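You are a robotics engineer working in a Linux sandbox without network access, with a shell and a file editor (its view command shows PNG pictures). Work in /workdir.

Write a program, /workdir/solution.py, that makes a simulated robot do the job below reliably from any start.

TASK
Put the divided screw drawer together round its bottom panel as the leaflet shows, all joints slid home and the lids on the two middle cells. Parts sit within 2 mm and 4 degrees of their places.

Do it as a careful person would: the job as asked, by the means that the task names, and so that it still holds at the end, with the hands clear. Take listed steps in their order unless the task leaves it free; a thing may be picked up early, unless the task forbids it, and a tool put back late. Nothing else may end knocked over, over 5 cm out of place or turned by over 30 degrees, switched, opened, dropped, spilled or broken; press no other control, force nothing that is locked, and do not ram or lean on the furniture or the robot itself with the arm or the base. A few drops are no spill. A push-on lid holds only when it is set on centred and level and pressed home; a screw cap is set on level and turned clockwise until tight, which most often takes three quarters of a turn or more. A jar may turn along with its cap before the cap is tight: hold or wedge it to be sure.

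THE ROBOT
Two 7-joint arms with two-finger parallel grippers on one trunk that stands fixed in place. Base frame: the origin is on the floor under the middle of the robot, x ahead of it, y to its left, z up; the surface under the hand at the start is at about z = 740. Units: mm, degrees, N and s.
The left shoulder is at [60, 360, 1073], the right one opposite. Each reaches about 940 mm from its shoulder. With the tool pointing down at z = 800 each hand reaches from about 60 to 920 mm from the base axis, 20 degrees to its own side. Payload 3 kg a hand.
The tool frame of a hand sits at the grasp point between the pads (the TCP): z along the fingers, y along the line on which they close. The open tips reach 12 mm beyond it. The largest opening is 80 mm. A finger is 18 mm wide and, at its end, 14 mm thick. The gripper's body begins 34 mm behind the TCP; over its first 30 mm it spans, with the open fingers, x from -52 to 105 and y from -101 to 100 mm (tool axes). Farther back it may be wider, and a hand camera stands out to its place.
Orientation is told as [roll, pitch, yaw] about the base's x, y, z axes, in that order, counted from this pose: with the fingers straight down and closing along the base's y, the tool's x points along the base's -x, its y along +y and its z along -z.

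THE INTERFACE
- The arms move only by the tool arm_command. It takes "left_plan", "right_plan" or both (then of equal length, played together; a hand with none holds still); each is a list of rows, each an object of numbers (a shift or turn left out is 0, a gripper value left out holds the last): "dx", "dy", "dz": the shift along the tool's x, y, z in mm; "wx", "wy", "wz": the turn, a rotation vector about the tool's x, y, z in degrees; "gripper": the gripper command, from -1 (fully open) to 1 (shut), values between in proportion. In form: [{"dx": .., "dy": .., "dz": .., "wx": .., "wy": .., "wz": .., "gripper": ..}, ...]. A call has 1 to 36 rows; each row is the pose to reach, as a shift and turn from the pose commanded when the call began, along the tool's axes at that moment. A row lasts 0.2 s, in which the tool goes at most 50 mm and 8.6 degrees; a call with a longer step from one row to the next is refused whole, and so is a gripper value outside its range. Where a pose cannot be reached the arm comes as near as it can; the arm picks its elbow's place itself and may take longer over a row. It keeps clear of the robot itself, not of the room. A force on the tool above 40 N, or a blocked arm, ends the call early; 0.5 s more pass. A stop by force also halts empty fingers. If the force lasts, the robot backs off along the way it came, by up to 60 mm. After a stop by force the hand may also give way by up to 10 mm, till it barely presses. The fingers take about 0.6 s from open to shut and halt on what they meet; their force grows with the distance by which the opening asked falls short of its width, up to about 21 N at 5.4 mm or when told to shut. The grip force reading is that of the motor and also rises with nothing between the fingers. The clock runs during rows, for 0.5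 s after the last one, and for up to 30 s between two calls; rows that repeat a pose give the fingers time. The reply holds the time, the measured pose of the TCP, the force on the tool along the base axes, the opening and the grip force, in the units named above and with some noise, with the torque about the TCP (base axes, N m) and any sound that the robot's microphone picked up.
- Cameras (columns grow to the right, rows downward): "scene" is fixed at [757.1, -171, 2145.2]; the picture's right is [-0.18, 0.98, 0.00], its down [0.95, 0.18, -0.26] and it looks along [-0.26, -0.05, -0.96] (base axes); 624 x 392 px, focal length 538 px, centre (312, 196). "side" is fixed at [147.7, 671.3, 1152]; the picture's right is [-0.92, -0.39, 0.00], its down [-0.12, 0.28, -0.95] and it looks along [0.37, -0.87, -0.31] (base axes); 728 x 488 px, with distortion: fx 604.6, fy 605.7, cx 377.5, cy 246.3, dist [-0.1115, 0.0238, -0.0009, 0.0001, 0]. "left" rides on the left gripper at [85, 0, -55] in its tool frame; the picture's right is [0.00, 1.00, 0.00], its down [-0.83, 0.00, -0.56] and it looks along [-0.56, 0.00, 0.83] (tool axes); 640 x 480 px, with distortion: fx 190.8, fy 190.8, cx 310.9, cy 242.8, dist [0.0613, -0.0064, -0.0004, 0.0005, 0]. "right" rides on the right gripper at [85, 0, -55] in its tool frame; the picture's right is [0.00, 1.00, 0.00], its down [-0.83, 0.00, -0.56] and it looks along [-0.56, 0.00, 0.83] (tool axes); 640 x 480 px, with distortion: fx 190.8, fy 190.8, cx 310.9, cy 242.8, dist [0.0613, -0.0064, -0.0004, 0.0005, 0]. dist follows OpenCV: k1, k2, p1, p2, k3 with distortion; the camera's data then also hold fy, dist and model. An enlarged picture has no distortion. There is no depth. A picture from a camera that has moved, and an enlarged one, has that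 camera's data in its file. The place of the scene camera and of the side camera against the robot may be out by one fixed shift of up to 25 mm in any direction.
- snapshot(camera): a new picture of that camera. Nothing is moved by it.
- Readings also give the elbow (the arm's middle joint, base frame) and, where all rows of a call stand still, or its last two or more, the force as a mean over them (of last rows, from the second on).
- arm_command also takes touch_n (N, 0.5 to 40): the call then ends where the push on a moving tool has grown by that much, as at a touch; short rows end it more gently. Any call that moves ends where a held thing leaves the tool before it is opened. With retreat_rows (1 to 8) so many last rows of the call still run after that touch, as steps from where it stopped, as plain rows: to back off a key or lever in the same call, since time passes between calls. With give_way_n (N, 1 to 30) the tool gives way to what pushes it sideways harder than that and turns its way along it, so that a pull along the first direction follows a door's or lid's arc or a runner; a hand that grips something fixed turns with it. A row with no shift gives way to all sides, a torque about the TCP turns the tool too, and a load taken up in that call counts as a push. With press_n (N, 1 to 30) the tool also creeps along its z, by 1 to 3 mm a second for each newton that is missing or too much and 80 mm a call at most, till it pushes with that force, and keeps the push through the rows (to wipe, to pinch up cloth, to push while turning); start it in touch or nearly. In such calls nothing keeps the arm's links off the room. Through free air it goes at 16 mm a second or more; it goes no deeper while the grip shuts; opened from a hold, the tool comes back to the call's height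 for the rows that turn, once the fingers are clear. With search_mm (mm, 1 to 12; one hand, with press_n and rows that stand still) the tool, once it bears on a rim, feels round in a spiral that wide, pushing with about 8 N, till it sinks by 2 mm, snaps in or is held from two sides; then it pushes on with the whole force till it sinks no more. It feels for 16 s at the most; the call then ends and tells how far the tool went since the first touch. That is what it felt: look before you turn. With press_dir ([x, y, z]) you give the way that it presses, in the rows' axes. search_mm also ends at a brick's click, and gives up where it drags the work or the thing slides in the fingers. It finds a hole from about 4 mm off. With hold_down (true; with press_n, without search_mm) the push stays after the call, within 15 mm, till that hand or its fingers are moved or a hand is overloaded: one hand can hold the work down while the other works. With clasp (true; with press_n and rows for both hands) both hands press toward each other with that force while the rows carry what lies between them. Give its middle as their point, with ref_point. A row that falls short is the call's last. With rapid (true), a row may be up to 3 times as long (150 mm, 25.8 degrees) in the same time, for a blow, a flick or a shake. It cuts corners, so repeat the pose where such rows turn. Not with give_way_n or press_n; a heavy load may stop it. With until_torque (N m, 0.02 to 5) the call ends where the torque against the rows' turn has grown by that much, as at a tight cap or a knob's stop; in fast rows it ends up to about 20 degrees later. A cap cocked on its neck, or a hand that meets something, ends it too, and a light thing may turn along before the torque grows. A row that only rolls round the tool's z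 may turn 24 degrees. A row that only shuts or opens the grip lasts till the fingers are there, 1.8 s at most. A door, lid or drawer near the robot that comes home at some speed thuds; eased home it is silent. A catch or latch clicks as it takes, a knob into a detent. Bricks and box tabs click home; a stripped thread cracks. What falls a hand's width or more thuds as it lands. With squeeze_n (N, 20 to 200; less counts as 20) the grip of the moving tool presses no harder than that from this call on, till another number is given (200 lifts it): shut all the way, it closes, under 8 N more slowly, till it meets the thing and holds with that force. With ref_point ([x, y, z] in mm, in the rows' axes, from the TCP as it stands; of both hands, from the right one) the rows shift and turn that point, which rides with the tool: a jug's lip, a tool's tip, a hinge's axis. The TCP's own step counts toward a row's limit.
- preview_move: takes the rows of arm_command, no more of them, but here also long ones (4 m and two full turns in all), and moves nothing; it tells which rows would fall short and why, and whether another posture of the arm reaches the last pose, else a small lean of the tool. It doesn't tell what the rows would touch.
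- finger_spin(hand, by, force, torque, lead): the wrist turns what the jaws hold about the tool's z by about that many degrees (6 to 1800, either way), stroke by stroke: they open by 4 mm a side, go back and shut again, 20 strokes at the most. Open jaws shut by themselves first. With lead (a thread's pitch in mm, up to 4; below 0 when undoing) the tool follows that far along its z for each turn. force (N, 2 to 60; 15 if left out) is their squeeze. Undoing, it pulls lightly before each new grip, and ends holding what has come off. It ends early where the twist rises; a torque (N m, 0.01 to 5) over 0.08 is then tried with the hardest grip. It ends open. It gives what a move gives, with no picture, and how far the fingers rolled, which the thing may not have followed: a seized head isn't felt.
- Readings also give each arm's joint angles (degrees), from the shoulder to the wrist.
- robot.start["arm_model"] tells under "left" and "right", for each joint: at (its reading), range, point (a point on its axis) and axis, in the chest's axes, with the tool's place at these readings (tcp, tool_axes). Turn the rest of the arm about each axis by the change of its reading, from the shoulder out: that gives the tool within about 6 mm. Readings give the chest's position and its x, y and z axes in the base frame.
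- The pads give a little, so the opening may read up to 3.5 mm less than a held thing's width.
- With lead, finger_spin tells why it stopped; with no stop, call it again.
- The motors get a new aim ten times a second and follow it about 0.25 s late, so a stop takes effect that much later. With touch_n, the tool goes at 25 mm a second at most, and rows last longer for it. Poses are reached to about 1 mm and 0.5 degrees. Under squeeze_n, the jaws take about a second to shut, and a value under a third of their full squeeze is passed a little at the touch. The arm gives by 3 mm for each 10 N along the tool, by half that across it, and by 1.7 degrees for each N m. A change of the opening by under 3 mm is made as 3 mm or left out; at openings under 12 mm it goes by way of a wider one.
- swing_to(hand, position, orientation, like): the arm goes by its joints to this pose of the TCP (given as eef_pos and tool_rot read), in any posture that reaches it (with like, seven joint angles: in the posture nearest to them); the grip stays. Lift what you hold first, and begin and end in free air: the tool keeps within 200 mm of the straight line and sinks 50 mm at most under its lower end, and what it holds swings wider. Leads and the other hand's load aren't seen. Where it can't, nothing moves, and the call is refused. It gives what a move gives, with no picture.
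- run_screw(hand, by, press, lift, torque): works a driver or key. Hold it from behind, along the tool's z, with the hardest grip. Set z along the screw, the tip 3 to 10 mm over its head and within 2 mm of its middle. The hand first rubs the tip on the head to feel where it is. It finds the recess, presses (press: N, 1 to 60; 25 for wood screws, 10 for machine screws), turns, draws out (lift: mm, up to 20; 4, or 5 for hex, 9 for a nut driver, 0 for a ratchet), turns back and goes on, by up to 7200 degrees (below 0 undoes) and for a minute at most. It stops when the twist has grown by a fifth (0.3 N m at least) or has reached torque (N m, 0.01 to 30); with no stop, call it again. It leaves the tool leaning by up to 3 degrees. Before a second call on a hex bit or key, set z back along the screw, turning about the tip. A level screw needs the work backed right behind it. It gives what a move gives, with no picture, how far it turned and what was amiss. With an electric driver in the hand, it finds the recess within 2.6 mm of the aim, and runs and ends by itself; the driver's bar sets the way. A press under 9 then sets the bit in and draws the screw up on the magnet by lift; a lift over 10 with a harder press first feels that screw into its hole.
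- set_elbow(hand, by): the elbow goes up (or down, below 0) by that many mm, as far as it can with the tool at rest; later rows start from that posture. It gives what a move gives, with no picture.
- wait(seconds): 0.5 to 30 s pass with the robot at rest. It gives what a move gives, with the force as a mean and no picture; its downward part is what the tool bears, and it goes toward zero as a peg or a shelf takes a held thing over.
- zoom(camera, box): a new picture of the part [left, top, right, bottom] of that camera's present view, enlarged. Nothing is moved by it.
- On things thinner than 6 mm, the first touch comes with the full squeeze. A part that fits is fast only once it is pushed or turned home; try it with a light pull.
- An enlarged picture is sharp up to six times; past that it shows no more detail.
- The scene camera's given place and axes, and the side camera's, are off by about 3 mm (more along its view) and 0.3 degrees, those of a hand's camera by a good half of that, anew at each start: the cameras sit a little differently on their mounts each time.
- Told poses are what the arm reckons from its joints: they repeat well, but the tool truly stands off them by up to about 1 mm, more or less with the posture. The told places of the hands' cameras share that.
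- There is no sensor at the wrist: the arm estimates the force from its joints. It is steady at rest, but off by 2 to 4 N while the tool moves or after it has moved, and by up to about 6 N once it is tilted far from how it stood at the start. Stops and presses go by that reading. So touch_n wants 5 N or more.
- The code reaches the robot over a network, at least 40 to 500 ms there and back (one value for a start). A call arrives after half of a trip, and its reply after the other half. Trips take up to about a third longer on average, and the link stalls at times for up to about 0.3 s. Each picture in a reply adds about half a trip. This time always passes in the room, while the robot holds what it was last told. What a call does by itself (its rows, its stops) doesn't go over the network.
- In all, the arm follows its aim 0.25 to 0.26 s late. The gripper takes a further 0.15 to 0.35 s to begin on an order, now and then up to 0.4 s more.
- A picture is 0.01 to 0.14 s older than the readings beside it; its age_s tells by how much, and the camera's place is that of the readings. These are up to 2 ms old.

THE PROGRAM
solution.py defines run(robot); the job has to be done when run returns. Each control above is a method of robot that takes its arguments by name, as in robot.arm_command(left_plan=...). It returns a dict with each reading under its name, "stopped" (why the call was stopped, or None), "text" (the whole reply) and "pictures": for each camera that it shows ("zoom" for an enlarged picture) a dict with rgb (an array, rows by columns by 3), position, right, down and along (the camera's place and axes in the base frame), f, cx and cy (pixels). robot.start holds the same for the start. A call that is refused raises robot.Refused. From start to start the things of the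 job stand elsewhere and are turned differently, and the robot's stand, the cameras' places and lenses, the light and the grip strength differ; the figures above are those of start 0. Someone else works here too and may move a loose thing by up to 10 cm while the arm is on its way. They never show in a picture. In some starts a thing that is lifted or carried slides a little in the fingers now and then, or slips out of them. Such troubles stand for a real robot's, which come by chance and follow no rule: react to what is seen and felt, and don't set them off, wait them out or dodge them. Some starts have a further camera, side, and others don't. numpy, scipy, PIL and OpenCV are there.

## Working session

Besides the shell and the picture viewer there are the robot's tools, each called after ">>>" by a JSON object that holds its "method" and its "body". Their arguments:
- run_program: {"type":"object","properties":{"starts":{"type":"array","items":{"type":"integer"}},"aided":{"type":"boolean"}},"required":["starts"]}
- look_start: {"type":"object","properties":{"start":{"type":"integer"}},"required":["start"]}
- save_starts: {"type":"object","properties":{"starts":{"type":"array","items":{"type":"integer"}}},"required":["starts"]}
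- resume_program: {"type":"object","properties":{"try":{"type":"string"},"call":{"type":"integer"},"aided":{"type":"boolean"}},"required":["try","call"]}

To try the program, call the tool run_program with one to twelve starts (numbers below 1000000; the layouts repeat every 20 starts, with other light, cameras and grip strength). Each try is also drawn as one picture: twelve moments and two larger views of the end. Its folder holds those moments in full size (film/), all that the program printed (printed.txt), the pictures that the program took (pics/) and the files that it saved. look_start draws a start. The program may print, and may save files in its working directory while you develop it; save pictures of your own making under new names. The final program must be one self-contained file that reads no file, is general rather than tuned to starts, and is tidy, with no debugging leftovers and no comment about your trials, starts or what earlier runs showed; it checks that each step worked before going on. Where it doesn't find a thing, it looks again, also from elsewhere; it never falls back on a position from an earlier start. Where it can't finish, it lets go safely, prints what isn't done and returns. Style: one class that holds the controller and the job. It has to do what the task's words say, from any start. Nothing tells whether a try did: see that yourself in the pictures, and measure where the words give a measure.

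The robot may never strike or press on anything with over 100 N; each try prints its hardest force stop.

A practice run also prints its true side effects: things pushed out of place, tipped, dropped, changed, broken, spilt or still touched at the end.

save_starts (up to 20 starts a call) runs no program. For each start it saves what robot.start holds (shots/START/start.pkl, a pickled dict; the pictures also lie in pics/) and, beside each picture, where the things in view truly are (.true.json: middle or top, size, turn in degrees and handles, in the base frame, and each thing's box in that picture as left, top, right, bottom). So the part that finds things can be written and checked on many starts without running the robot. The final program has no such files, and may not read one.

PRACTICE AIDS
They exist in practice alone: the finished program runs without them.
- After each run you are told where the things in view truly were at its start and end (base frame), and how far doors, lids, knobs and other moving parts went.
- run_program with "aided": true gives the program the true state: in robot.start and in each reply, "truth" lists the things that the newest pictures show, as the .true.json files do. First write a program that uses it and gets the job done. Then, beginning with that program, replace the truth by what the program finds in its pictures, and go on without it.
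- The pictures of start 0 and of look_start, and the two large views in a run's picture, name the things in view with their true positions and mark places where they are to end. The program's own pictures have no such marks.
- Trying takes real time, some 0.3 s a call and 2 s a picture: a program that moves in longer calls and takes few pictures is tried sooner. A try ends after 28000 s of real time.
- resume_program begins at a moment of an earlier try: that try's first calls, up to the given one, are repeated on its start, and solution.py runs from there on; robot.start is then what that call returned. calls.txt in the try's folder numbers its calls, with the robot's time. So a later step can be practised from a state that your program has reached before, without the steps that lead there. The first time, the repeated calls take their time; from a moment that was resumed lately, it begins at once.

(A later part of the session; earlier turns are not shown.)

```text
left_elbow: [299.2, 260.0, 1272.0]
right_eef_pos: [330.0, -558.8, 1049.5]
right_tool_rot: [-0.1, -0.1, -0.1]
right_contact_force: [0.4, -0.5, -1.6]
right_ft_torque: [-0.01, 0.02, -0.12]
right_finger_gap: 40.0
right_grasp_force: 0.1
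right_joint angles: [-14.4, -40.2, -21.1, 156.8, -15.3, 62.2, -23.5]
right_elbow: [-88.1, -352.9, 1364.0]
left joints allow a turn about the tool's z of: [180.0, -210.0]
chest position: [0.3, 0.1, 1073.0]
chest axes: [[1.0, 0.0, 0.0], [0.0, 1.0, -0.0001], [0.0, 0.0001, 1.0]]
stopped in row 5 (left hand): the force on the tool changed by as much as was asked; the commanded pose now lies on the row's line, as far along as the tool got
== drawer back 0 [ 585. -507.  784.]
gap 16.0 36.3
held [ 0.2 -0.2 -0.3] 0.0 0 16.0
== short div 0 [426.  77. 771.]
gap 5.0 36.4
held [ 0.5 -1.5 -0.2] 0.0 0 5.0
== short div 1 [484.  81. 771.]
gap 5.0 35.7
held [ 0.5 -0.5  0.2] 0.0 1 5.0
== long div 0 [ 436. -596.  771.]
gap 5.2 36.1
held [0.  0.4 0.4] 0.0 0 5.2
== lid 0 [ 306. -291.  752.]
gap 0.0 26.4
held [-174.7 -212.2 -296.3] -40.0 0 0.0
== lid 1 [ 291. -456.  752.]
gap 0.0 27.6
held [-177.5 -210.3 -310.5] -61.0 0 0.0

start 25: the program ran to its end; ended at 263 s after 129 calls; force stops 1, the hardest at 40 N; side effects: none; picture: runs/009_start25/film.png
truly, at the start (base frame, mm): drawer bottom panel middle [539.0, -165.0, 743.0], turned -157.0 degrees; walnut drawer front middle [635.0, -526.0, 784.0], turned -93.0 degrees; drawer back middle [692.0, -529.0, 784.0], turned 87.0 degrees; dovetailed drawer side middle [541.0, 120.0, 784.0], turned 98.0 degrees; long divider middle [519.0, -519.0, 771.0], turned -93.0 degrees; walnut cell lid middle [359.0, -99.0, 752.0], turned 13.0 degrees; dovetailed drawer side middle [598.0, 129.0, 784.0], turned 98.0 degrees; long divider middle [577.0, -522.0, 771.0], turned -93.0 degrees; walnut cell lid middle [355.0, -355.0, 752.0], turned 93.0 degrees; short divider middle [369.0, 96.0, 771.0], turned -82.0 degrees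; short divider middle [426.0, 104.0, 771.0], turned -82.0 degrees; short divider middle [483.0, 112.0, 771.0], turned -82.0 degrees; screw drawer leaflet middle [836.0, -122.0, 873.0], turned -87.0 degrees; five-slot stand middle [483.0, 112.0, 752.0], turned -82.0 degrees; four-slot stand middle [606.0, -524.0, 752.0], turned -93.0 degrees; hold-down arm middle [464.0, 648.0, 768.0], turned -90.0 degrees
truly, at the end (base frame, mm): drawer bottom panel middle [539.0, -165.0, 743.0], turned -157.0 degrees; walnut drawer front middle [634.0, -526.0, 784.0], turned -93.0 degrees; drawer back middle [692.0, -529.0, 784.0], turned 87.0 degrees; dovetailed drawer side middle [539.0, 120.0, 784.0], turned 98.0 degrees; long divider middle [519.0, -520.0, 771.0], turned -93.0 degrees; walnut cell lid middle [358.0, -100.0, 752.0], turned 10.0 degrees; dovetailed drawer side middle [597.0, 128.0, 784.0], turned 98.0 degrees; long divider middle [576.0, -522.0, 771.0], turned -93.0 degrees; walnut cell lid middle [356.0, -354.0, 752.0], turned 94.0 degrees; short divider middle [369.0, 97.0, 771.0], turned -82.0 degrees; short divider middle [426.0, 104.0, 771.0], turned -82.0 degrees; short divider middle [483.0, 112.0, 771.0], turned -82.0 degrees; hold-down arm middle [392.0, 648.0, 768.0], turned -90.0 degrees; hold-down arm middle [464.0, 648.0, 768.0], turned -90.0 degrees; clamp board middle [500.0, 655.0, 747.0], turned -90.0 degrees; stop block middle [536.0, 685.0, 760.0], turned -90.0 degrees
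 [359.5, -100.3, 842.6] [-0.3, -0.1, -0.2] F [-0.1, -1.6, -1.6] T [0.21, 0.13, 0.12] 0.0 21.4 stopped in row 5 (right hand): the held thing left the tool; the commanded pose is now the |  []
clock: 217.6
left_eef_pos: [332.3, 520.4, 1050.5]
left_tool_rot: [0.0, 0.1, -0.2]
left_contact_force: [-0.5, -2.2, 1.5]
left_ft_torque: [0.24, -0.04, -0.07]
left_finger_gap: 40.1
left_grasp_force: 0.0
left_joint angles: [-17.5, -42.9, -12.5, 159.5, -9.5, 63.2, -22.6]
left_elbow: [-93.8, 329.9, 1358.9]
right_eef_pos: [359.5, -100.3, 842.6]
right_tool_rot: [-0.3, -0.1, -0.2]
right_contact_force: [-0.1, -1.6, -1.6]
right_ft_torque: [0.21, 0.13, 0.12]
right_finger_gap: 0.0
right_grasp_force: 21.4
right_joint angles: [14.9, 3.8, 25.0, 156.7, -5.8, 20.0, 45.4]
right_elbow: [143.8, -302.0, 1383.0]
right joints allow a turn about the tool's z of: [70.0, -290.0]
chest position: [0.2, 0.1, 1073.1]
chest axes: [[1.0, 0.0, -0.0002], [0.0, 1.0, 0.0], [0.0002, 0.0, 1.0]]
stopped in row 5 (right hand): the held thing left the tool; the commanded pose is now the measured one
held [-121.9  -20.1 -164.7] -43.0 0 0.0
STOPPED stopped in row 4 (right hand): the force on the tool passed its limit at 40 N (the readings are from after the stop); the commanded pose is now the measured one
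put 226.4 [358.5, -98.6, 777.8] [0.0, 0.0, 0.0] F [-2.0, -2.5, 0.2] T [0.34, -0.13, 0.13] 0.0 21.6 stopped in row 4 (right hand): the force on the tool passed its limit at 40 N (the reading |  []
clock: 226.4
left_eef_pos: [332.1, 520.5, 1050.6]
left_tool_rot: [0.0, 0.1, -0.2]
left_contact_force: [-1.5, -2.5, 3.3]
left_ft_torque: [0.38, -0.26, -0.13]
left_finger_gap: 40.1
left_grasp_force: 0.1
left_joint angles: [-17.5, -42.9, -12.5, 159.5, -9.5, 63.1, -22.6]
left_elbow: [-93.8, 329.9, 1358.9]
right_eef_pos: [358.5, -98.6, 777.8]
right_tool_rot: [0.0, 0.0, 0.0]
right_contact_force: [-2.0, -2.5, 0.2]
right_ft_torque: [0.34, -0.13, 0.13]
right_finger_gap: 0.0
right_grasp_force: 21.6
right_joint angles: [19.8, 17.9, 15.4, 153.5, -27.1, 10.3, 61.1]
right_elbow: [215.2, -281.1, 1348.9]
right joints allow a turn about the tool's z of: [130.0, -300.0]
chest position: [-0.0, 0.1, 1073.1]
chest axes: [[1.0, 0.0, 0.0], [0.0, 1.0, 0.0], [0.0, 0.0, 1.0]]
stops so far: 1, the hardest at 40 N
stopped in row 4 (right hand): the force on the tool passed its limit at 40 N (the readings are from after the stop); the commanded pose is now the measured one
== lid 1 [ 355. -355.  752.]
gap 12.4 30.6
held [0.4 0.7 1.3] 1.0 0 12.3

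start 26: the program ran to its end; ended at 216 s after 129 calls; force stops 4, the hardest at 47 N; side effects: none; picture: runs/009_start26/film.png
truly, at the start (base frame, mm): drawer bottom panel middle [489.0, 31.0, 743.0], turned -37.0 degrees; walnut drawer front middle [559.0, -276.0, 784.0], turned -99.0 degrees; drawer back middle [616.0, -286.0, 784.0], turned 81.0 degrees; dovetailed drawer side middle [542.0, 283.0, 784.0], turned 80.0 degrees; long divider middle [445.0, -258.0, 771.0], turned -99.0 degrees; walnut cell lid middle [298.0, 114.0, 752.0], turned -84.0 degrees; dovetailed drawer side middle [599.0, 274.0, 784.0], turned 80.0 degrees; long divider middle [502.0, -267.0, 771.0], turned -99.0 degrees; walnut cell lid middle [330.0, -183.0, 752.0], turned -111.0 degrees; short divider middle [370.0, 313.0, 771.0], turned -100.0 degrees; short divider middle [428.0, 303.0, 771.0], turned -100.0 degrees; short divider middle [485.0, 293.0, 771.0], turned -100.0 degrees; five-slot stand middle [485.0, 293.0, 752.0], turned -100.0 degrees; screw drawer leaflet middle [791.0, 0.0, 873.0], turned -87.0 degrees; hold-down arm middle [414.0, 798.0, 768.0], turned -90.0 degrees; four-slot stand middle [530.0, -272.0, 752.0], turned -99.0 degrees
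truly, at the end (base frame, mm): drawer bottom panel middle [489.0, 31.0, 743.0], turned -37.0 degrees; walnut drawer front middle [581.0, -275.0, 784.0], turned -103.0 degrees; drawer back middle [650.0, -290.0, 786.0], turned 78.0 degrees; dovetailed drawer side middle [540.0, 284.0, 784.0], turned 80.0 degrees; long divider middle [395.0, -251.0, 743.0], turned -98.0 degrees; walnut cell lid middle [296.0, 113.0, 752.0], turned -82.0 degrees; dovetailed drawer side middle [598.0, 273.0, 784.0], turned 80.0 degrees; long divider middle [524.0, -262.0, 771.0], turned -102.0 degrees; walnut cell lid middle [329.0, -183.0, 752.0], turned -114.0 degrees; short divider middle [370.0, 312.0, 771.0], turned -100.0 degrees; short divider middle [427.0, 303.0, 771.0], turned -100.0 degrees; short divider middle [485.0, 293.0, 771.0], turned -100.0 degrees; hold-down arm middle [342.0, 798.0, 768.0], turned -90.0 degrees; hold-down arm middle [414.0, 798.0, 768.0], turned -90.0 degrees; five-slot stand middle [484.0, 293.0, 752.0], turned -100.0 degrees; clamp board middle [450.0, 805.0, 747.0], turned -90.0 degrees
.22, -0.19, 0.02] 0.0 23.9 stopped in row 11 (right hand): the force on the tool changed by as much as was asked; the |  []
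clock: 186.6
left_eef_pos: [329.3, 520.8, 1049.9]
left_tool_rot: [-0.1, -0.5, -0.2]
left_contact_force: [0.3, 1.5, 0.8]
left_ft_torque: [-0.37, -0.02, -0.02]
left_finger_gap: 40.0
left_grasp_force: 0.0
left_joint angles: [-16.8, -44.0, -13.7, 160.2, -10.3, 62.9, -22.3]
left_elbow: [-99.9, 331.9, 1356.2]
right_eef_pos: [298.2, 114.5, 777.4]
right_tool_rot: [0.2, 0.1, -0.1]
right_contact_force: [-0.3, -0.5, 2.9]
right_ft_torque: [-0.22, -0.19, 0.02]
right_finger_gap: 0.0
right_grasp_force: 23.9
right_joint angles: [62.6, 28.7, 0.6, 129.7, -0.3, 21.5, 63.5]
right_elbow: [162.1, -161.0, 1310.9]
right joints allow a turn about the tool's z of: [100.0, -310.0]
chest position: [-0.3, -0.0, 1073.1]
chest axes: [[1.0, 0.0, 0.0], [0.0, 1.0, 0.0], [0.0, 0.0, 1.0]]
stops so far: 4, the hardest at 47 N
stopped in row 11 (right hand): the force on the tool changed by as much as was asked; the commanded pose now lies on the row's line, as far along as the tool got
== lid 1 [ 330. -183.  752.]
gap 12.2 31.0
held [-0.6 -0.6 -0.3] 1.0 0 12.2
STOPPED stopped in row 5 (right hand): the force on the tool changed by as much as was asked; the commanded pose now lies on the row's line, as far along as the tool got
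put 210.3 [330.0, -183.2, 767.0] [-0.3, -0.1, 0.3] F [-0.5, -1.1, 1.1] T [0.04, -0.01, -0.07] 12.6 30.6 stopped in row 5 (right hand): the force on the tool changed by as much as was asked; the  |  []
clock: 210.3
left_eef_pos: [329.3, 520.8, 1049.9]
left_tool_rot: [-0.1, -0.5, -0.2]
left_contact_force: [0.3, 1.2, 0.9]
left_ft_torque: [-0.25, -0.01, 0.02]
left_finger_gap: 40.0
left_grasp_force: 0.0
left_joint angles: [-16.8, -44.0, -13.7, 160.2, -10.3, 62.9, -22.3]
left_elbow: [-99.8, 331.9, 1355.8]
right_eef_pos: [330.0, -183.2, 767.0]
right_tool_rot: [-0.3, -0.1, 0.3]
right_contact_force: [-0.5, -1.1, 1.1]
right_ft_torque: [0.04, -0.01, -0.07]
right_finger_gap: 12.6
right_grasp_force: 30.6
right_joint angles: [51.4, 15.5, -6.5, 163.4, 45.1, 2.0, -0.2]
right_elbow: [169.0, -238.0, 1356.0]
right joints allow a turn about the tool's z of: [140.0, -290.0]
chest position: [-0.3, -0.0, 1073.1]
chest axes: [[1.0, 0.0, 0.0], [0.0, 1.0, 0.0], [0.0, 0.0, 1.0]]
stops so far: 4, the hardest at 47 N
stopped in row 5 (right hand): the force on the tool changed by as much as was asked; the commanded pose now lies on the row's line, as far along as the tool got

start 27: the program ran to its end; ended at 212 s after 129 calls; force stops 0; side effects: none; picture: runs/009_start27/film.png
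truly, at the start (base frame, mm): drawer bottom panel middle [527.0, -54.0, 743.0], turned 97.0 degrees; walnut drawer front middle [579.0, -390.0, 784.0], turned -110.0 degrees; drawer back middle [634.0, -410.0, 784.0], turned 70.0 degrees; dovetailed drawer side middle [585.0, 229.0, 784.0], turned 110.0 degrees; long divider middle [470.0, -351.0, 771.0], turned -110.0 degrees; walnut cell lid middle [356.0, -90.0, 752.0], turned -120.0 degrees; dovetailed drawer side middle [640.0, 249.0, 784.0], turned 110.0 degrees; long divider middle [525.0, -370.0, 771.0], turned -110.0 degrees; walnut cell lid middle [340.0, -206.0, 752.0], turned 11.0 degrees; short divider middle [422.0, 169.0, 771.0], turned -70.0 degrees; short divider middle [476.0, 189.0, 771.0], turned -70.0 degrees; short divider middle [531.0, 209.0, 771.0], turned -70.0 degrees; five-slot stand middle [531.0, 209.0, 752.0], turned -70.0 degrees; four-slot stand middle [552.0, -380.0, 752.0], turned -110.0 degrees; screw drawer leaflet middle [865.0, -175.0, 873.0], turned -91.0 degrees
truly, at the end (base frame, mm): drawer bottom panel middle [527.0, -54.0, 743.0], turned 97.0 degrees; walnut drawer front middle [579.0, -390.0, 784.0], turned -110.0 degrees; drawer back middle [634.0, -410.0, 784.0], turned 70.0 degrees; dovetailed drawer side middle [583.0, 228.0, 784.0], turned 110.0 degrees; long divider middle [470.0, -351.0, 771.0], turned -110.0 degrees; walnut cell lid middle [357.0, -89.0, 752.0], turned -120.0 degrees; dovetailed drawer side middle [637.0, 247.0, 784.0], turned 110.0 degrees; long divider middle [524.0, -370.0, 771.0], turned -110.0 degrees; walnut cell lid middle [340.0, -205.0, 752.0], turned 11.0 degrees; short divider middle [421.0, 169.0, 771.0], turned -70.0 degrees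; short divider middle [475.0, 188.0, 771.0], turned -70.0 degrees; short divider middle [530.0, 208.0, 771.0], turned -70.0 degrees; hold-down arm middle [392.0, 749.0, 768.0], turned -90.0 degrees; hold-down arm middle [464.0, 749.0, 768.0], turned -90.0 degrees; four-slot stand middle [552.0, -380.0, 752.0], turned -110.0 degrees; clamp board middle [500.0, 755.0, 747.0], turned -90.0 degrees
ht_tool_rot: [0.2, 0.0, -0.1]
right_contact_force: [-2.1, 1.4, -0.1]
right_ft_torque: [-0.1, -0.12, -0.17]
right_finger_gap: 39.9
right_grasp_force: 0.1
right_joint angles: [-2.7, -43.8, -32.0, 155.9, -23.6, 65.3, -16.5]
right_elbow: [-110.0, -396.0, 1349.1]
left joints allow a turn about the tool's z of: [190.0, -210.0]
chest position: [-0.1, 0.1, 1073.0]
chest axes: [[1.0, 0.0, 0.0], [0.0, 1.0, 0.0], [0.0, 0.0, 1.0]]
stopped in row 5 (left hand): the force on the tool changed by as much as was asked; the commanded pose now lies on the row's line, as far along as the tool got
== drawer side 1 [639. 249. 784.]
gap 11.8 25.9
held [-1.3 -0.6 -0.3] 0.0 0 11.8
STOPPED stopped in row 5 (left hand): the force on the tool changed by as much as was asked; the commanded pose now lies on the row's line, as far along as the tool got
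put 69.3 [638.9, 248.8, 819.7] [-0.1, 0.0, -70.0] F [1.5, -1.5, -0.4] T [0.18, 0.32, 0.19] 11.8 25.7 stopped in row 5 (left hand): the force on the tool changed by as much as was asked; the c |  []
clock: 69.3
left_eef_pos: [638.9, 248.8, 819.7]
left_tool_rot: [-0.1, 0.0, -70.0]
left_contact_force: [1.5, -1.5, -0.4]
left_ft_torque: [0.18, 0.32, 0.19]
left_finger_gap: 11.8
left_grasp_force: 25.7
left_joint angles: [9.8, 29.5, 1.0, 118.3, -0.9, 32.3, -58.5]
left_elbow: [284.3, 320.0, 1307.9]
right_eef_pos: [329.3, -560.0, 1050.0]
right_tool_rot: [0.2, 0.0, -0.1]
right_contact_force: [0.3, -0.6, 0.0]
right_ft_torque: [0.17, 0.04, -0.08]
right_finger_gap: 39.9
right_grasp_force: 0.1
right_joint angles: [-2.7, -43.8, -32.0, 155.9, -23.6, 65.3, -16.5]
right_elbow: [-109.9, -395.9, 1350.0]
left joints allow a turn about the tool's z of: [190.0, -210.0]
chest position: [-0.1, 0.1, 1073.0]
chest axes: [[1.0, 0.0, 0.0], [0.0, 1.0, 0.0], [0.0, 0.0, 1.0]]
stopped in row 5 (left hand): the force on the tool changed by as much as was asked; the commanded pose now lies on the row's line, as far along as the tool got
  DIFF after dovetailed drawer side [637.0, 247.0, 784.0] 110.0 4 [748.0, 820.0]
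== drawer back 0 [ 634. -410.  784.]
gap 16.0 26.0
held [-0.1  0.1 -0.2] 0.0 0 16.0
== short div 0 [421. 168. 771.]
gap 5.3 25.6
held [-1.5  0.8  0.4] 0.0 1 5.3
== short div 1 [476. 188. 771.]
gap 5.3 26.0
held [-2.   0.4  0.4] 0.0 1 5.3
== long div 0 [ 470. -351.  771.]
gap 5.5 26.1
held [-0.1  0.2 -0.6] 0.0 0 5.5
== lid 0 [356. -90. 752.]
gap 12.6 26.5
held [ 1.   0.8 -1.2] 0.0 1 12.6
== lid 1 [ 340. -206.  752.]
gap 12.6 26.3
held [-0.2  0.2 -0.9] 0.0 0 12.6

start 28: the program ran to its end; ended at 233 s after 129 calls; force stops 0; side effects: none; picture: runs/009_start28/film.png
truly, at the start (base frame, mm): drawer bottom panel middle [565.0, -103.0, 743.0], turned 142.0 degrees; walnut drawer front middle [523.0, -443.0, 784.0], turned -81.0 degrees; drawer back middle [580.0, -434.0, 784.0], turned 99.0 degrees; dovetailed drawer side middle [600.0, 143.0, 784.0], turned 89.0 degrees; long divider middle [409.0, -461.0, 771.0], turned -81.0 degrees; walnut cell lid middle [357.0, -61.0, 752.0], turned -55.0 degrees; dovetailed drawer side middle [658.0, 142.0, 784.0], turned 89.0 degrees; long divider middle [466.0, -452.0, 771.0], turned -81.0 degrees; walnut cell lid middle [354.0, -176.0, 752.0], turned -118.0 degrees; short divider middle [426.0, 148.0, 771.0], turned -91.0 degrees; short divider middle [484.0, 146.0, 771.0], turned -91.0 degrees; short divider middle [542.0, 145.0, 771.0], turned -91.0 degrees; five-slot stand middle [542.0, 145.0, 752.0], turned -91.0 degrees; screw drawer leaflet middle [836.0, -262.0, 873.0], turned -96.0 degrees; four-slot stand middle [495.0, -448.0, 752.0], turned -81.0 degrees
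truly, at the end (base frame, mm): drawer bottom panel middle [565.0, -103.0, 743.0], turned 142.0 degrees; walnut drawer front middle [521.0, -443.0, 784.0], turned -81.0 degrees; drawer back middle [579.0, -434.0, 784.0], turned 99.0 degrees; dovetailed drawer side middle [599.0, 143.0, 784.0], turned 89.0 degrees; long divider middle [406.0, -461.0, 771.0], turned -81.0 degrees; walnut cell lid middle [357.0, -62.0, 752.0], turned -55.0 degrees; dovetailed drawer side middle [656.0, 141.0, 784.0], turned 89.0 degrees; long divider middle [464.0, -452.0, 771.0], turned -81.0 degrees; walnut cell lid middle [355.0, -177.0, 752.0], turned -118.0 degrees; short divider middle [426.0, 147.0, 771.0], turned -91.0 degrees; short divider middle [484.0, 146.0, 771.0], turned -91.0 degrees; short divider middle [542.0, 145.0, 771.0], turned -91.0 degrees; hold-down arm middle [392.0, 649.0, 768.0], turned -90.0 degrees; hold-down arm middle [464.0, 649.0, 768.0], turned -90.0 degrees; four-slot stand middle [492.0, -448.0, 752.0], turned -81.0 degrees; clamp board middle [500.0, 655.0, 747.0], turned -90.0 degrees
os: [425.2, 147.6, 803.8]
left_tool_rot: [-0.1, 0.2, -91.2]
left_contact_force: [1.3, -0.1, 0.5]
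left_ft_torque: [0.08, 0.04, -0.17]
left_finger_gap: 4.8
left_grasp_force: 43.9
left_joint angles: [31.2, 13.7, -0.9, 151.2, 0.3, 15.2, -61.2]
left_elbow: [193.1, 280.9, 1359.9]
right_eef_pos: [328.6, -559.3, 1049.4]
right_tool_rot: [0.1, 0.1, -0.2]
right_contact_force: [-0.4, 1.2, 0.6]
right_ft_torque: [-0.15, -0.04, -0.05]
right_finger_gap: 39.8
right_grasp_force: 0.0
right_joint angles: [-11.3, -41.0, -24.1, 156.6, -17.5, 63.2, -21.6]
right_elbow: [-94.0, -364.0, 1361.0]
left joints allow a turn about the tool's z of: [190.0, -230.0]
chest position: [-0.1, 0.2, 1072.9]
chest axes: [[1.0, 0.0, 0.0], [0.0, 1.0, -0.0001], [0.0, 0.0001, 1.0]]
stopped in row 5 (left hand): the force on the tool changed by as much as was asked; the commanded pose now lies on the row's line, as far along as the tool got
== short div 1 [484. 146. 771.]
gap 5.1 44.1
held [ 0.5 -0.4 -0.7] 0.0 0 5.1
== long div 0 [ 408. -461.  771.]
gap 5.1 44.3
held [ 0.8 -0.8  1.1] 0.0 0 5.1
STOPPED stopped in row 5 (right hand): the force on the tool changed by as much as was asked; the commanded pose now lies on the row's line, as far along as the tool got
put 179.6 [406.2, -459.7, 792.6] [-0.1, 0.2, -81.3] F [-0.7, 2.0, 2.1] T [-0.28, 0.05, 0.02] 5.1 43.7 stopped in row 5 (right hand): the force on the tool changed by as much as was asked; the  |  []
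clock: 179.6
left_eef_pos: [328.7, 520.6, 1049.3]
left_tool_rot: [0.0, 0.1, 0.1]
left_contact_force: [1.1, -0.3, 0.6]
left_ft_torque: [-0.06, 0.04, -0.01]
left_finger_gap: 40.1
left_grasp_force: 0.1
left_joint angles: [-16.0, -43.8, -14.3, 160.0, -11.0, 63.4, -21.4]
left_elbow: [-100.0, 335.0, 1357.2]
right_eef_pos: [406.2, -459.7, 792.6]
right_tool_rot: [-0.1, 0.2, -81.3]
right_contact_force: [-0.7, 2.0, 2.1]
right_ft_torque: [-0.28, 0.05, 0.02]
right_finger_gap: 5.1
right_grasp_force: 43.7
right_joint angles: [-15.8, 10.5, -0.1, 161.6, 1.1, 8.1, 64.3]
right_elbow: [193.0, -398.2, 1369.0]
right joints allow a turn about the tool's z of: [100.0, -320.0]
chest position: [-0.1, 0.1, 1072.9]
chest axes: [[1.0, 0.0, 0.0], [0.0, 1.0, 0.0], [0.0, 0.0, 1.0]]
stopped in row 5 (right hand): the force on the tool changed by as much as was asked; the commanded pose now lies on the row's line, as far along as the tool got
== lid 0 [357. -61. 752.]
gap 12.2 44.0
held [0.8 1.1 1.3] 0.0 0 12.2
== lid 1 [ 354. -176.  752.]
gap 12.6 44.1
held [0.5 1.5 1.5] 0.0 0 12.6

start 29: the program ran to its end; ended at 230 s after 129 calls; force stops 0; side effects: none; picture: runs/009_start29/film.png
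truly, at the start (base frame, mm): drawer bottom panel middle [527.0, -126.0, 743.0], turned 19.0 degrees; walnut drawer front middle [458.0, -405.0, 784.0], turned -80.0 degrees; drawer back middle [515.0, -395.0, 784.0], turned 100.0 degrees; dovetailed drawer side middle [635.0, 146.0, 784.0], turned 106.0 degrees; long divider middle [344.0, -426.0, 771.0], turned -80.0 degrees; walnut cell lid middle [343.0, -117.0, 752.0], turned -133.0 degrees; dovetailed drawer side middle [690.0, 162.0, 784.0], turned 106.0 degrees; long divider middle [401.0, -416.0, 771.0], turned -80.0 degrees; walnut cell lid middle [343.0, -209.0, 752.0], turned 108.0 degrees; short divider middle [467.0, 99.0, 771.0], turned -74.0 degrees; short divider middle [523.0, 115.0, 771.0], turned -74.0 degrees; short divider middle [579.0, 131.0, 771.0], turned -74.0 degrees; five-slot stand middle [579.0, 131.0, 752.0], turned -74.0 degrees; screw drawer leaflet middle [828.0, -287.0, 873.0], turned -86.0 degrees; four-slot stand middle [430.0, -410.0, 752.0], turned -80.0 degrees
truly, at the end (base frame, mm): drawer bottom panel middle [527.0, -126.0, 743.0], turned 19.0 degrees; walnut drawer front middle [446.0, -408.0, 786.0], turned -80.0 degrees; drawer back middle [515.0, -394.0, 784.0], turned 100.0 degrees; dovetailed drawer side middle [632.0, 145.0, 784.0], turned 106.0 degrees; long divider middle [343.0, -426.0, 771.0], turned -80.0 degrees; walnut cell lid middle [343.0, -118.0, 752.0], turned -133.0 degrees; dovetailed drawer side middle [686.0, 161.0, 784.0], turned 106.0 degrees; long divider middle [401.0, -416.0, 771.0], turned -80.0 degrees; walnut cell lid middle [343.0, -210.0, 752.0], turned 108.0 degrees; short divider middle [464.0, 98.0, 771.0], turned -74.0 degrees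; short divider middle [520.0, 114.0, 771.0], turned -74.0 degrees; short divider middle [576.0, 130.0, 771.0], turned -74.0 degrees; hold-down arm middle [392.0, 649.0, 768.0], turned -90.0 degrees; hold-down arm middle [464.0, 649.0, 768.0], turned -90.0 degrees; four-slot stand middle [429.0, -410.0, 752.0], turned -80.0 degrees; clamp board middle [500.0, 655.0, 747.0], turned -90.0 degrees
left_elbow: [313.8, 281.7, 1262.1]
right_eef_pos: [329.3, -558.9, 1050.1]
right_tool_rot: [-0.2, -0.3, -0.3]
right_contact_force: [1.7, 0.7, 1.7]
right_ft_torque: [-0.08, 0.36, 0.08]
right_finger_gap: 39.9
right_grasp_force: 0.2
right_joint angles: [-11.5, -41.3, -23.8, 156.8, -17.5, 62.7, -21.5]
right_elbow: [-95.0, -362.0, 1360.0]
left joints allow a turn about the tool's z of: [180.0, -200.0]
chest position: [0.1, 0.1, 1072.8]
chest axes: [[1.0, 0.0, 0.0], [0.0, 1.0, 0.0], [0.0, 0.0, 1.0]]
stopped in row 5 (left hand): the force on the tool changed by as much as was asked; the commanded pose now lies on the row's line, as far along as the tool got
== drawer back 0 [ 515. -395.  784.]
gap 16.0 35.0
held [-1.3 -0.2 -0.4] 0.0 0 16.0
STOPPED stopped in row 4 (right hand): the force on the tool changed by as much as was asked; the commanded pose now lies on the row's line, as far along as the tool got
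put 101.2 [516.8, -395.6, 826.0] [0.2, -0.3, -80.4] F [-0.2, 1.1, 0.9] T [-0.17, 0.17, 0.07] 16.0 34.6 stopped in row 4 (right hand): the force on the tool changed by as much as was asked; the  |  []
clock: 101.2
left_eef_pos: [330.7, 520.8, 1050.8]
left_tool_rot: [0.1, 0.3, -0.2]
left_contact_force: [-0.4, 0.6, -1.3]
left_ft_torque: [-0.05, -0.01, 0.01]
left_finger_gap: 39.9
left_grasp_force: 0.0
left_joint angles: [-14.3, -43.6, -15.6, 159.5, -12.2, 63.8, -20.5]
left_elbow: [-100.9, 341.9, 1357.1]
right_eef_pos: [516.8, -395.6, 826.0]
right_tool_rot: [0.2, -0.3, -80.4]
right_contact_force: [-0.2, 1.1, 0.9]
right_ft_torque: [-0.17, 0.17, 0.07]
right_finger_gap: 16.0
right_grasp_force: 34.6
right_joint angles: [-6.1, 13.5, 1.5, 145.4, -1.5, 20.8, 77.2]
right_elbow: [213.1, -374.0, 1360.9]
right joints allow a turn about the tool's z of: [90.0, -330.0]
chest position: [0.1, 0.1, 1072.8]
chest axes: [[1.0, 0.0, 0.0], [0.0, 1.0, 0.0], [0.0, 0.0, 1.0]]
stopped in row 4 (right hand): the force on the tool changed by as much as was asked; the commanded pose now lies on the row's line, as far along as the tool got
== short div 0 [467.  99. 771.]
gap 5.2 35.2
held [ 2.  -0.7  1.3] 0.0 1 5.2
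== short div 1 [522. 114. 771.]
gap 5.2 35.3
held [ 1.1 -0.4  0.1] -1.0 0 5.2
  DIFF after dovetailed drawer side [686.0, 161.0, 784.0] 106.0 4 [748.0, 820.0]
== long div 0 [ 344. -426.  771.]
gap 5.2 35.3
held [-0.8  0.2  0.6] 0.0 0 5.2
== lid 0 [ 343. -117.  752.]
gap 12.6 35.1
held [0.2 0.1 0.5] 0.0 0 12.6
== lid 1 [ 343. -209.  752.]
gap 12.4 34.7
held [0.  0.  0.9] -1.0 0 12.4

start 30: the program ran to its end; ended at 225 s after 129 calls; force stops 0; side effects: none; picture: runs/009_start30/film.png
truly, at the start (base frame, mm): drawer bottom panel middle [570.0, -152.0, 743.0], turned 96.0 degrees; walnut drawer front middle [640.0, -334.0, 784.0], turned -78.0 degrees; drawer back middle [696.0, -322.0, 784.0], turned 102.0 degrees; dovetailed drawer side middle [670.0, 150.0, 784.0], turned 83.0 degrees; long divider middle [527.0, -359.0, 771.0], turned -78.0 degrees; walnut cell lid middle [457.0, 20.0, 752.0], turned -129.0 degrees; dovetailed drawer side middle [727.0, 143.0, 784.0], turned 83.0 degrees; long divider middle [583.0, -347.0, 771.0], turned -78.0 degrees; walnut cell lid middle [413.0, -217.0, 752.0], turned 146.0 degrees; short divider middle [497.0, 171.0, 771.0], turned -97.0 degrees; short divider middle [555.0, 164.0, 771.0], turned -97.0 degrees; short divider middle [612.0, 157.0, 771.0], turned -97.0 degrees; four-slot stand middle [611.0, -341.0, 752.0], turned -78.0 degrees; five-slot stand middle [612.0, 157.0, 752.0], turned -97.0 degrees; screw drawer leaflet middle [886.0, -138.0, 873.0], turned -93.0 degrees
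truly, at the end (base frame, mm): drawer bottom panel middle [570.0, -152.0, 743.0], turned 96.0 degrees; walnut drawer front middle [639.0, -335.0, 784.0], turned -78.0 degrees; drawer back middle [696.0, -323.0, 784.0], turned 102.0 degrees; dovetailed drawer side middle [668.0, 152.0, 784.0], turned 83.0 degrees; long divider middle [526.0, -360.0, 771.0], turned -78.0 degrees; walnut cell lid middle [457.0, 19.0, 752.0], turned -130.0 degrees; dovetailed drawer side middle [726.0, 144.0, 784.0], turned 83.0 degrees; long divider middle [583.0, -347.0, 771.0], turned -78.0 degrees; walnut cell lid middle [414.0, -218.0, 752.0], turned 146.0 degrees; short divider middle [497.0, 170.0, 771.0], turned -97.0 degrees; short divider middle [555.0, 164.0, 771.0], turned -97.0 degrees; short divider middle [612.0, 157.0, 771.0], turned -97.0 degrees; hold-down arm middle [442.0, 699.0, 768.0], turned -90.0 degrees; hold-down arm middle [514.0, 699.0, 768.0], turned -90.0 degrees; clamp board middle [550.0, 705.0, 747.0], turned -90.0 degrees
ight_tool_rot: [-0.1, 0.2, 0.0]
right_contact_force: [0.8, -0.4, 0.5]
right_ft_torque: [-0.06, 0.06, 0.14]
right_finger_gap: 39.8
right_grasp_force: 0.1
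right_joint angles: [-12.4, -40.2, -22.6, 156.2, -16.4, 62.9, -22.4]
right_elbow: [-88.9, -360.0, 1362.9]
left joints allow a turn about the tool's z of: [160.0, -230.0]
chest position: [-0.0, 0.1, 1073.3]
chest axes: [[1.0, 0.0, 0.0], [0.0, 1.0, 0.0], [0.0, 0.0, 1.0]]
stopped in row 5 (left hand): the force on the tool changed by as much as was asked; the commanded pose now lies on the row's line, as far along as the tool got
  DIFF after dovetailed drawer side [668.0, 152.0, 784.0] 83.0 4 [748.0, 820.0]
== drawer side 1 [727. 143. 784.]
gap 11.7 40.1
held [ 0.   0.6 -0.2] 0.0 1 11.7
== drawer back 0 [ 696. -322.  784.]
gap 15.9 39.4
held [ 0.3 -0.5  0.2] 0.0 0 15.9
STOPPED stopped in row 5 (right hand): the force on the tool changed by as much as was asked; the commanded pose now lies on the row's line, as far along as the tool got
put 98.3 [696.3, -321.7, 819.9] [-0.2, -0.1, -78.1] F [0.4, 0.3, -1.3] T [0.0, -0.06, 0.15] 15.9 39.9 stopped in row 5 (right hand): the force on the tool changed by as much as was asked; the  |  []
clock: 98.3
left_eef_pos: [330.0, 518.6, 1050.7]
left_tool_rot: [-0.1, -0.1, 0.0]
left_contact_force: [-1.4, -1.1, 1.1]
left_ft_torque: [0.12, -0.18, 0.03]
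left_finger_gap: 39.8
left_grasp_force: 0.1
left_joint angles: [-12.7, -44.4, -17.0, 159.8, -13.0, 64.0, -19.3]
left_elbow: [-106.1, 347.1, 1354.0]
right_eef_pos: [696.3, -321.7, 819.9]
right_tool_rot: [-0.2, -0.1, -78.1]
right_contact_force: [0.4, 0.3, -1.3]
right_ft_torque: [0.0, -0.06, 0.15]
right_finger_gap: 15.9
right_grasp_force: 39.9
right_joint angles: [6.0, 35.6, -2.7, 107.0, 2.3, 37.6, 80.1]
right_elbow: [310.1, -337.0, 1282.1]
right joints allow a turn about the tool's z of: [70.0, -320.0]
chest position: [-0.0, 0.1, 1073.3]
chest axes: [[1.0, 0.0, 0.0], [0.0, 1.0, 0.0], [0.0, 0.0, 1.0]]
stopped in row 5 (right hand): the force on the tool changed by as much as was asked; the commanded pose now lies on the row's line, as far along as the tool got
== short div 0 [497. 171. 771.]
gap 5.1 39.7
held [-0.5  1.2 -1.6] -1.0 0 5.1
== short div 1 [555. 164. 771.]
gap 5.1 39.8
held [-0.6  1.5 -1.8] 0.0 1 5.1
== long div 0 [ 526. -359.  771.]
gap 5.3 40.1
held [ 0.4 -0.4 -0.6] 0.0 0 5.3
== lid 0 [457.  20. 752.]
gap 12.2 40.3
held [0.8 0.2 0.6] -1.0 0 12.2
== lid 1 [ 413. -217.  752.]
gap 12.2 39.9
held [0.6 1.  0.8] 0.0 0 12.2

start 31: the program ran to its end; ended at 240 s after 129 calls; force stops 0; side effects: none; picture: runs/009_start31/film.png
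truly, at the start (base frame, mm): drawer bottom panel middle [555.0, -24.0, 743.0], turned -35.0 degrees; walnut drawer front middle [652.0, -442.0, 784.0], turned -116.0 degrees; drawer back middle [704.0, -467.0, 784.0], turned 64.0 degrees; dovetailed drawer side middle [593.0, 217.0, 784.0], turned 76.0 degrees; long divider middle [547.0, -392.0, 771.0], turned -116.0 degrees; walnut cell lid middle [361.0, -92.0, 752.0], turned 145.0 degrees; dovetailed drawer side middle [650.0, 203.0, 784.0], turned 76.0 degrees; long divider middle [600.0, -417.0, 771.0], turned -116.0 degrees; walnut cell lid middle [370.0, -231.0, 752.0], turned 139.0 degrees; short divider middle [424.0, 258.0, 771.0], turned -104.0 degrees; short divider middle [481.0, 244.0, 771.0], turned -104.0 degrees; short divider middle [537.0, 230.0, 771.0], turned -104.0 degrees; five-slot stand middle [537.0, 230.0, 752.0], turned -104.0 degrees; screw drawer leaflet middle [834.0, -44.0, 873.0], turned -88.0 degrees; four-slot stand middle [626.0, -429.0, 752.0], turned -116.0 degrees
truly, at the end (base frame, mm): drawer bottom panel middle [555.0, -24.0, 743.0], turned -35.0 degrees; walnut drawer front middle [652.0, -441.0, 784.0], turned -116.0 degrees; drawer back middle [704.0, -467.0, 784.0], turned 64.0 degrees; dovetailed drawer side middle [593.0, 217.0, 784.0], turned 76.0 degrees; long divider middle [548.0, -390.0, 771.0], turned -116.0 degrees; walnut cell lid middle [361.0, -91.0, 752.0], turned 146.0 degrees; dovetailed drawer side middle [649.0, 203.0, 784.0], turned 76.0 degrees; long divider middle [600.0, -417.0, 771.0], turned -116.0 degrees; walnut cell lid middle [370.0, -230.0, 752.0], turned 139.0 degrees; short divider middle [424.0, 258.0, 771.0], turned -104.0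 degrees; short divider middle [480.0, 244.0, 771.0], turned -104.0 degrees; short divider middle [536.0, 230.0, 771.0], turned -104.0 degrees; four-slot stand middle [626.0, -429.0, 752.0], turned -116.0 degrees
 -14.4, 64.0, -18.3]
left_elbow: [-109.0, 354.0, 1352.0]
right_eef_pos: [703.8, -466.9, 809.1]
right_tool_rot: [-0.1, 0.1, -116.1]
right_contact_force: [-0.7, 1.5, 0.4]
right_ft_torque: [-0.05, 0.06, 0.06]
right_finger_gap: 16.0
right_grasp_force: 21.6
right_joint angles: [1.3, 39.6, -11.5, 102.7, 11.9, 38.9, 99.2]
right_elbow: [323.9, -369.8, 1264.8]
right joints allow a turn about the tool's z of: [40.0, -350.0]
chest position: [-0.1, -0.0, 1073.1]
chest axes: [[1.0, 0.0, 0.0], [0.0, 1.0, 0.0], [0.0, 0.0, 1.0]]
stopped in row 5 (right hand): the force on the tool changed by as much as was asked; the commanded pose now lies on the row's line, as far along as the tool got
== short div 0 [424. 258. 771.]
gap 5.4 22.6
held [-0.4  0.5 -0.6] 0.0 0 5.4
== short div 1 [480. 244. 771.]
gap 5.4 22.1
held [ 0.3  1.2 -0.1] 0.0 0 5.4
== long div 0 [ 547. -391.  771.]
gap 5.4 21.6
held [ 0.9 -0.6 -0.3] 0.0 1 5.4
STOPPED stopped in row 5 (right hand): the force on the tool changed by as much as was asked; the commanded pose now lies on the row's line, as far along as the tool got
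put 184.5 [547.2, -389.6, 790.4] [-0.1, 0.1, -115.7] F [0.4, 0.8, 2.2] T [-0.13, 0.13, 0.05] 5.4 22.0 stopped in row 5 (right hand): the force on the tool changed by as much as was asked; the  |  []
clock: 184.5
left_eef_pos: [329.8, 519.5, 1049.5]
left_tool_rot: [-0.1, -0.2, 0.0]
left_contact_force: [0.3, 0.2, 0.8]
left_ft_torque: [-0.09, -0.03, 0.06]
left_finger_gap: 40.5
left_grasp_force: 0.0
left_joint angles: [-4.0, -46.8, -25.3, 159.6, -19.9, 65.5, -13.5]
left_elbow: [-121.1, 383.1, 1343.8]
right_eef_pos: [547.2, -389.6, 790.4]
right_tool_rot: [-0.1, 0.1, -115.7]
right_contact_force: [0.4, 0.8, 2.2]
right_ft_torque: [-0.13, 0.13, 0.05]
right_finger_gap: 5.4
right_grasp_force: 22.0
right_joint angles: [2.0, 22.6, -4.6, 138.4, 5.8, 19.2, 108.0]
right_elbow: [258.1, -360.0, 1333.0]
right joints allow a turn about the tool's z of: [50.0, -360.0]
chest position: [-0.1, -0.0, 1073.1]
chest axes: [[1.0, 0.0, 0.0], [0.0, 1.0, 0.0], [0.0, 0.0, 1.0]]
stopped in row 5 (right hand): the force on the tool changed by as much as was asked; the commanded pose now lies on the row's line, as far along as the tool got
== lid 0 [361. -92. 752.]
gap 12.6 22.1
held [-1.2 -0.4  1.3] 0.0 0 12.6
  DIFF after hold-down arm [392.0, 749.0, 768.0] -90.0 0 [752.0, 784.0]
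== lid 1 [ 370. -231.  752.]
gap 12.9 21.9
held [ 0.  -0.3  0.9] 0.0 0 12.9
  DIFF after hold-down arm [392.0, 749.0, 768.0] -90.0 0 [752.0, 784.0]
```

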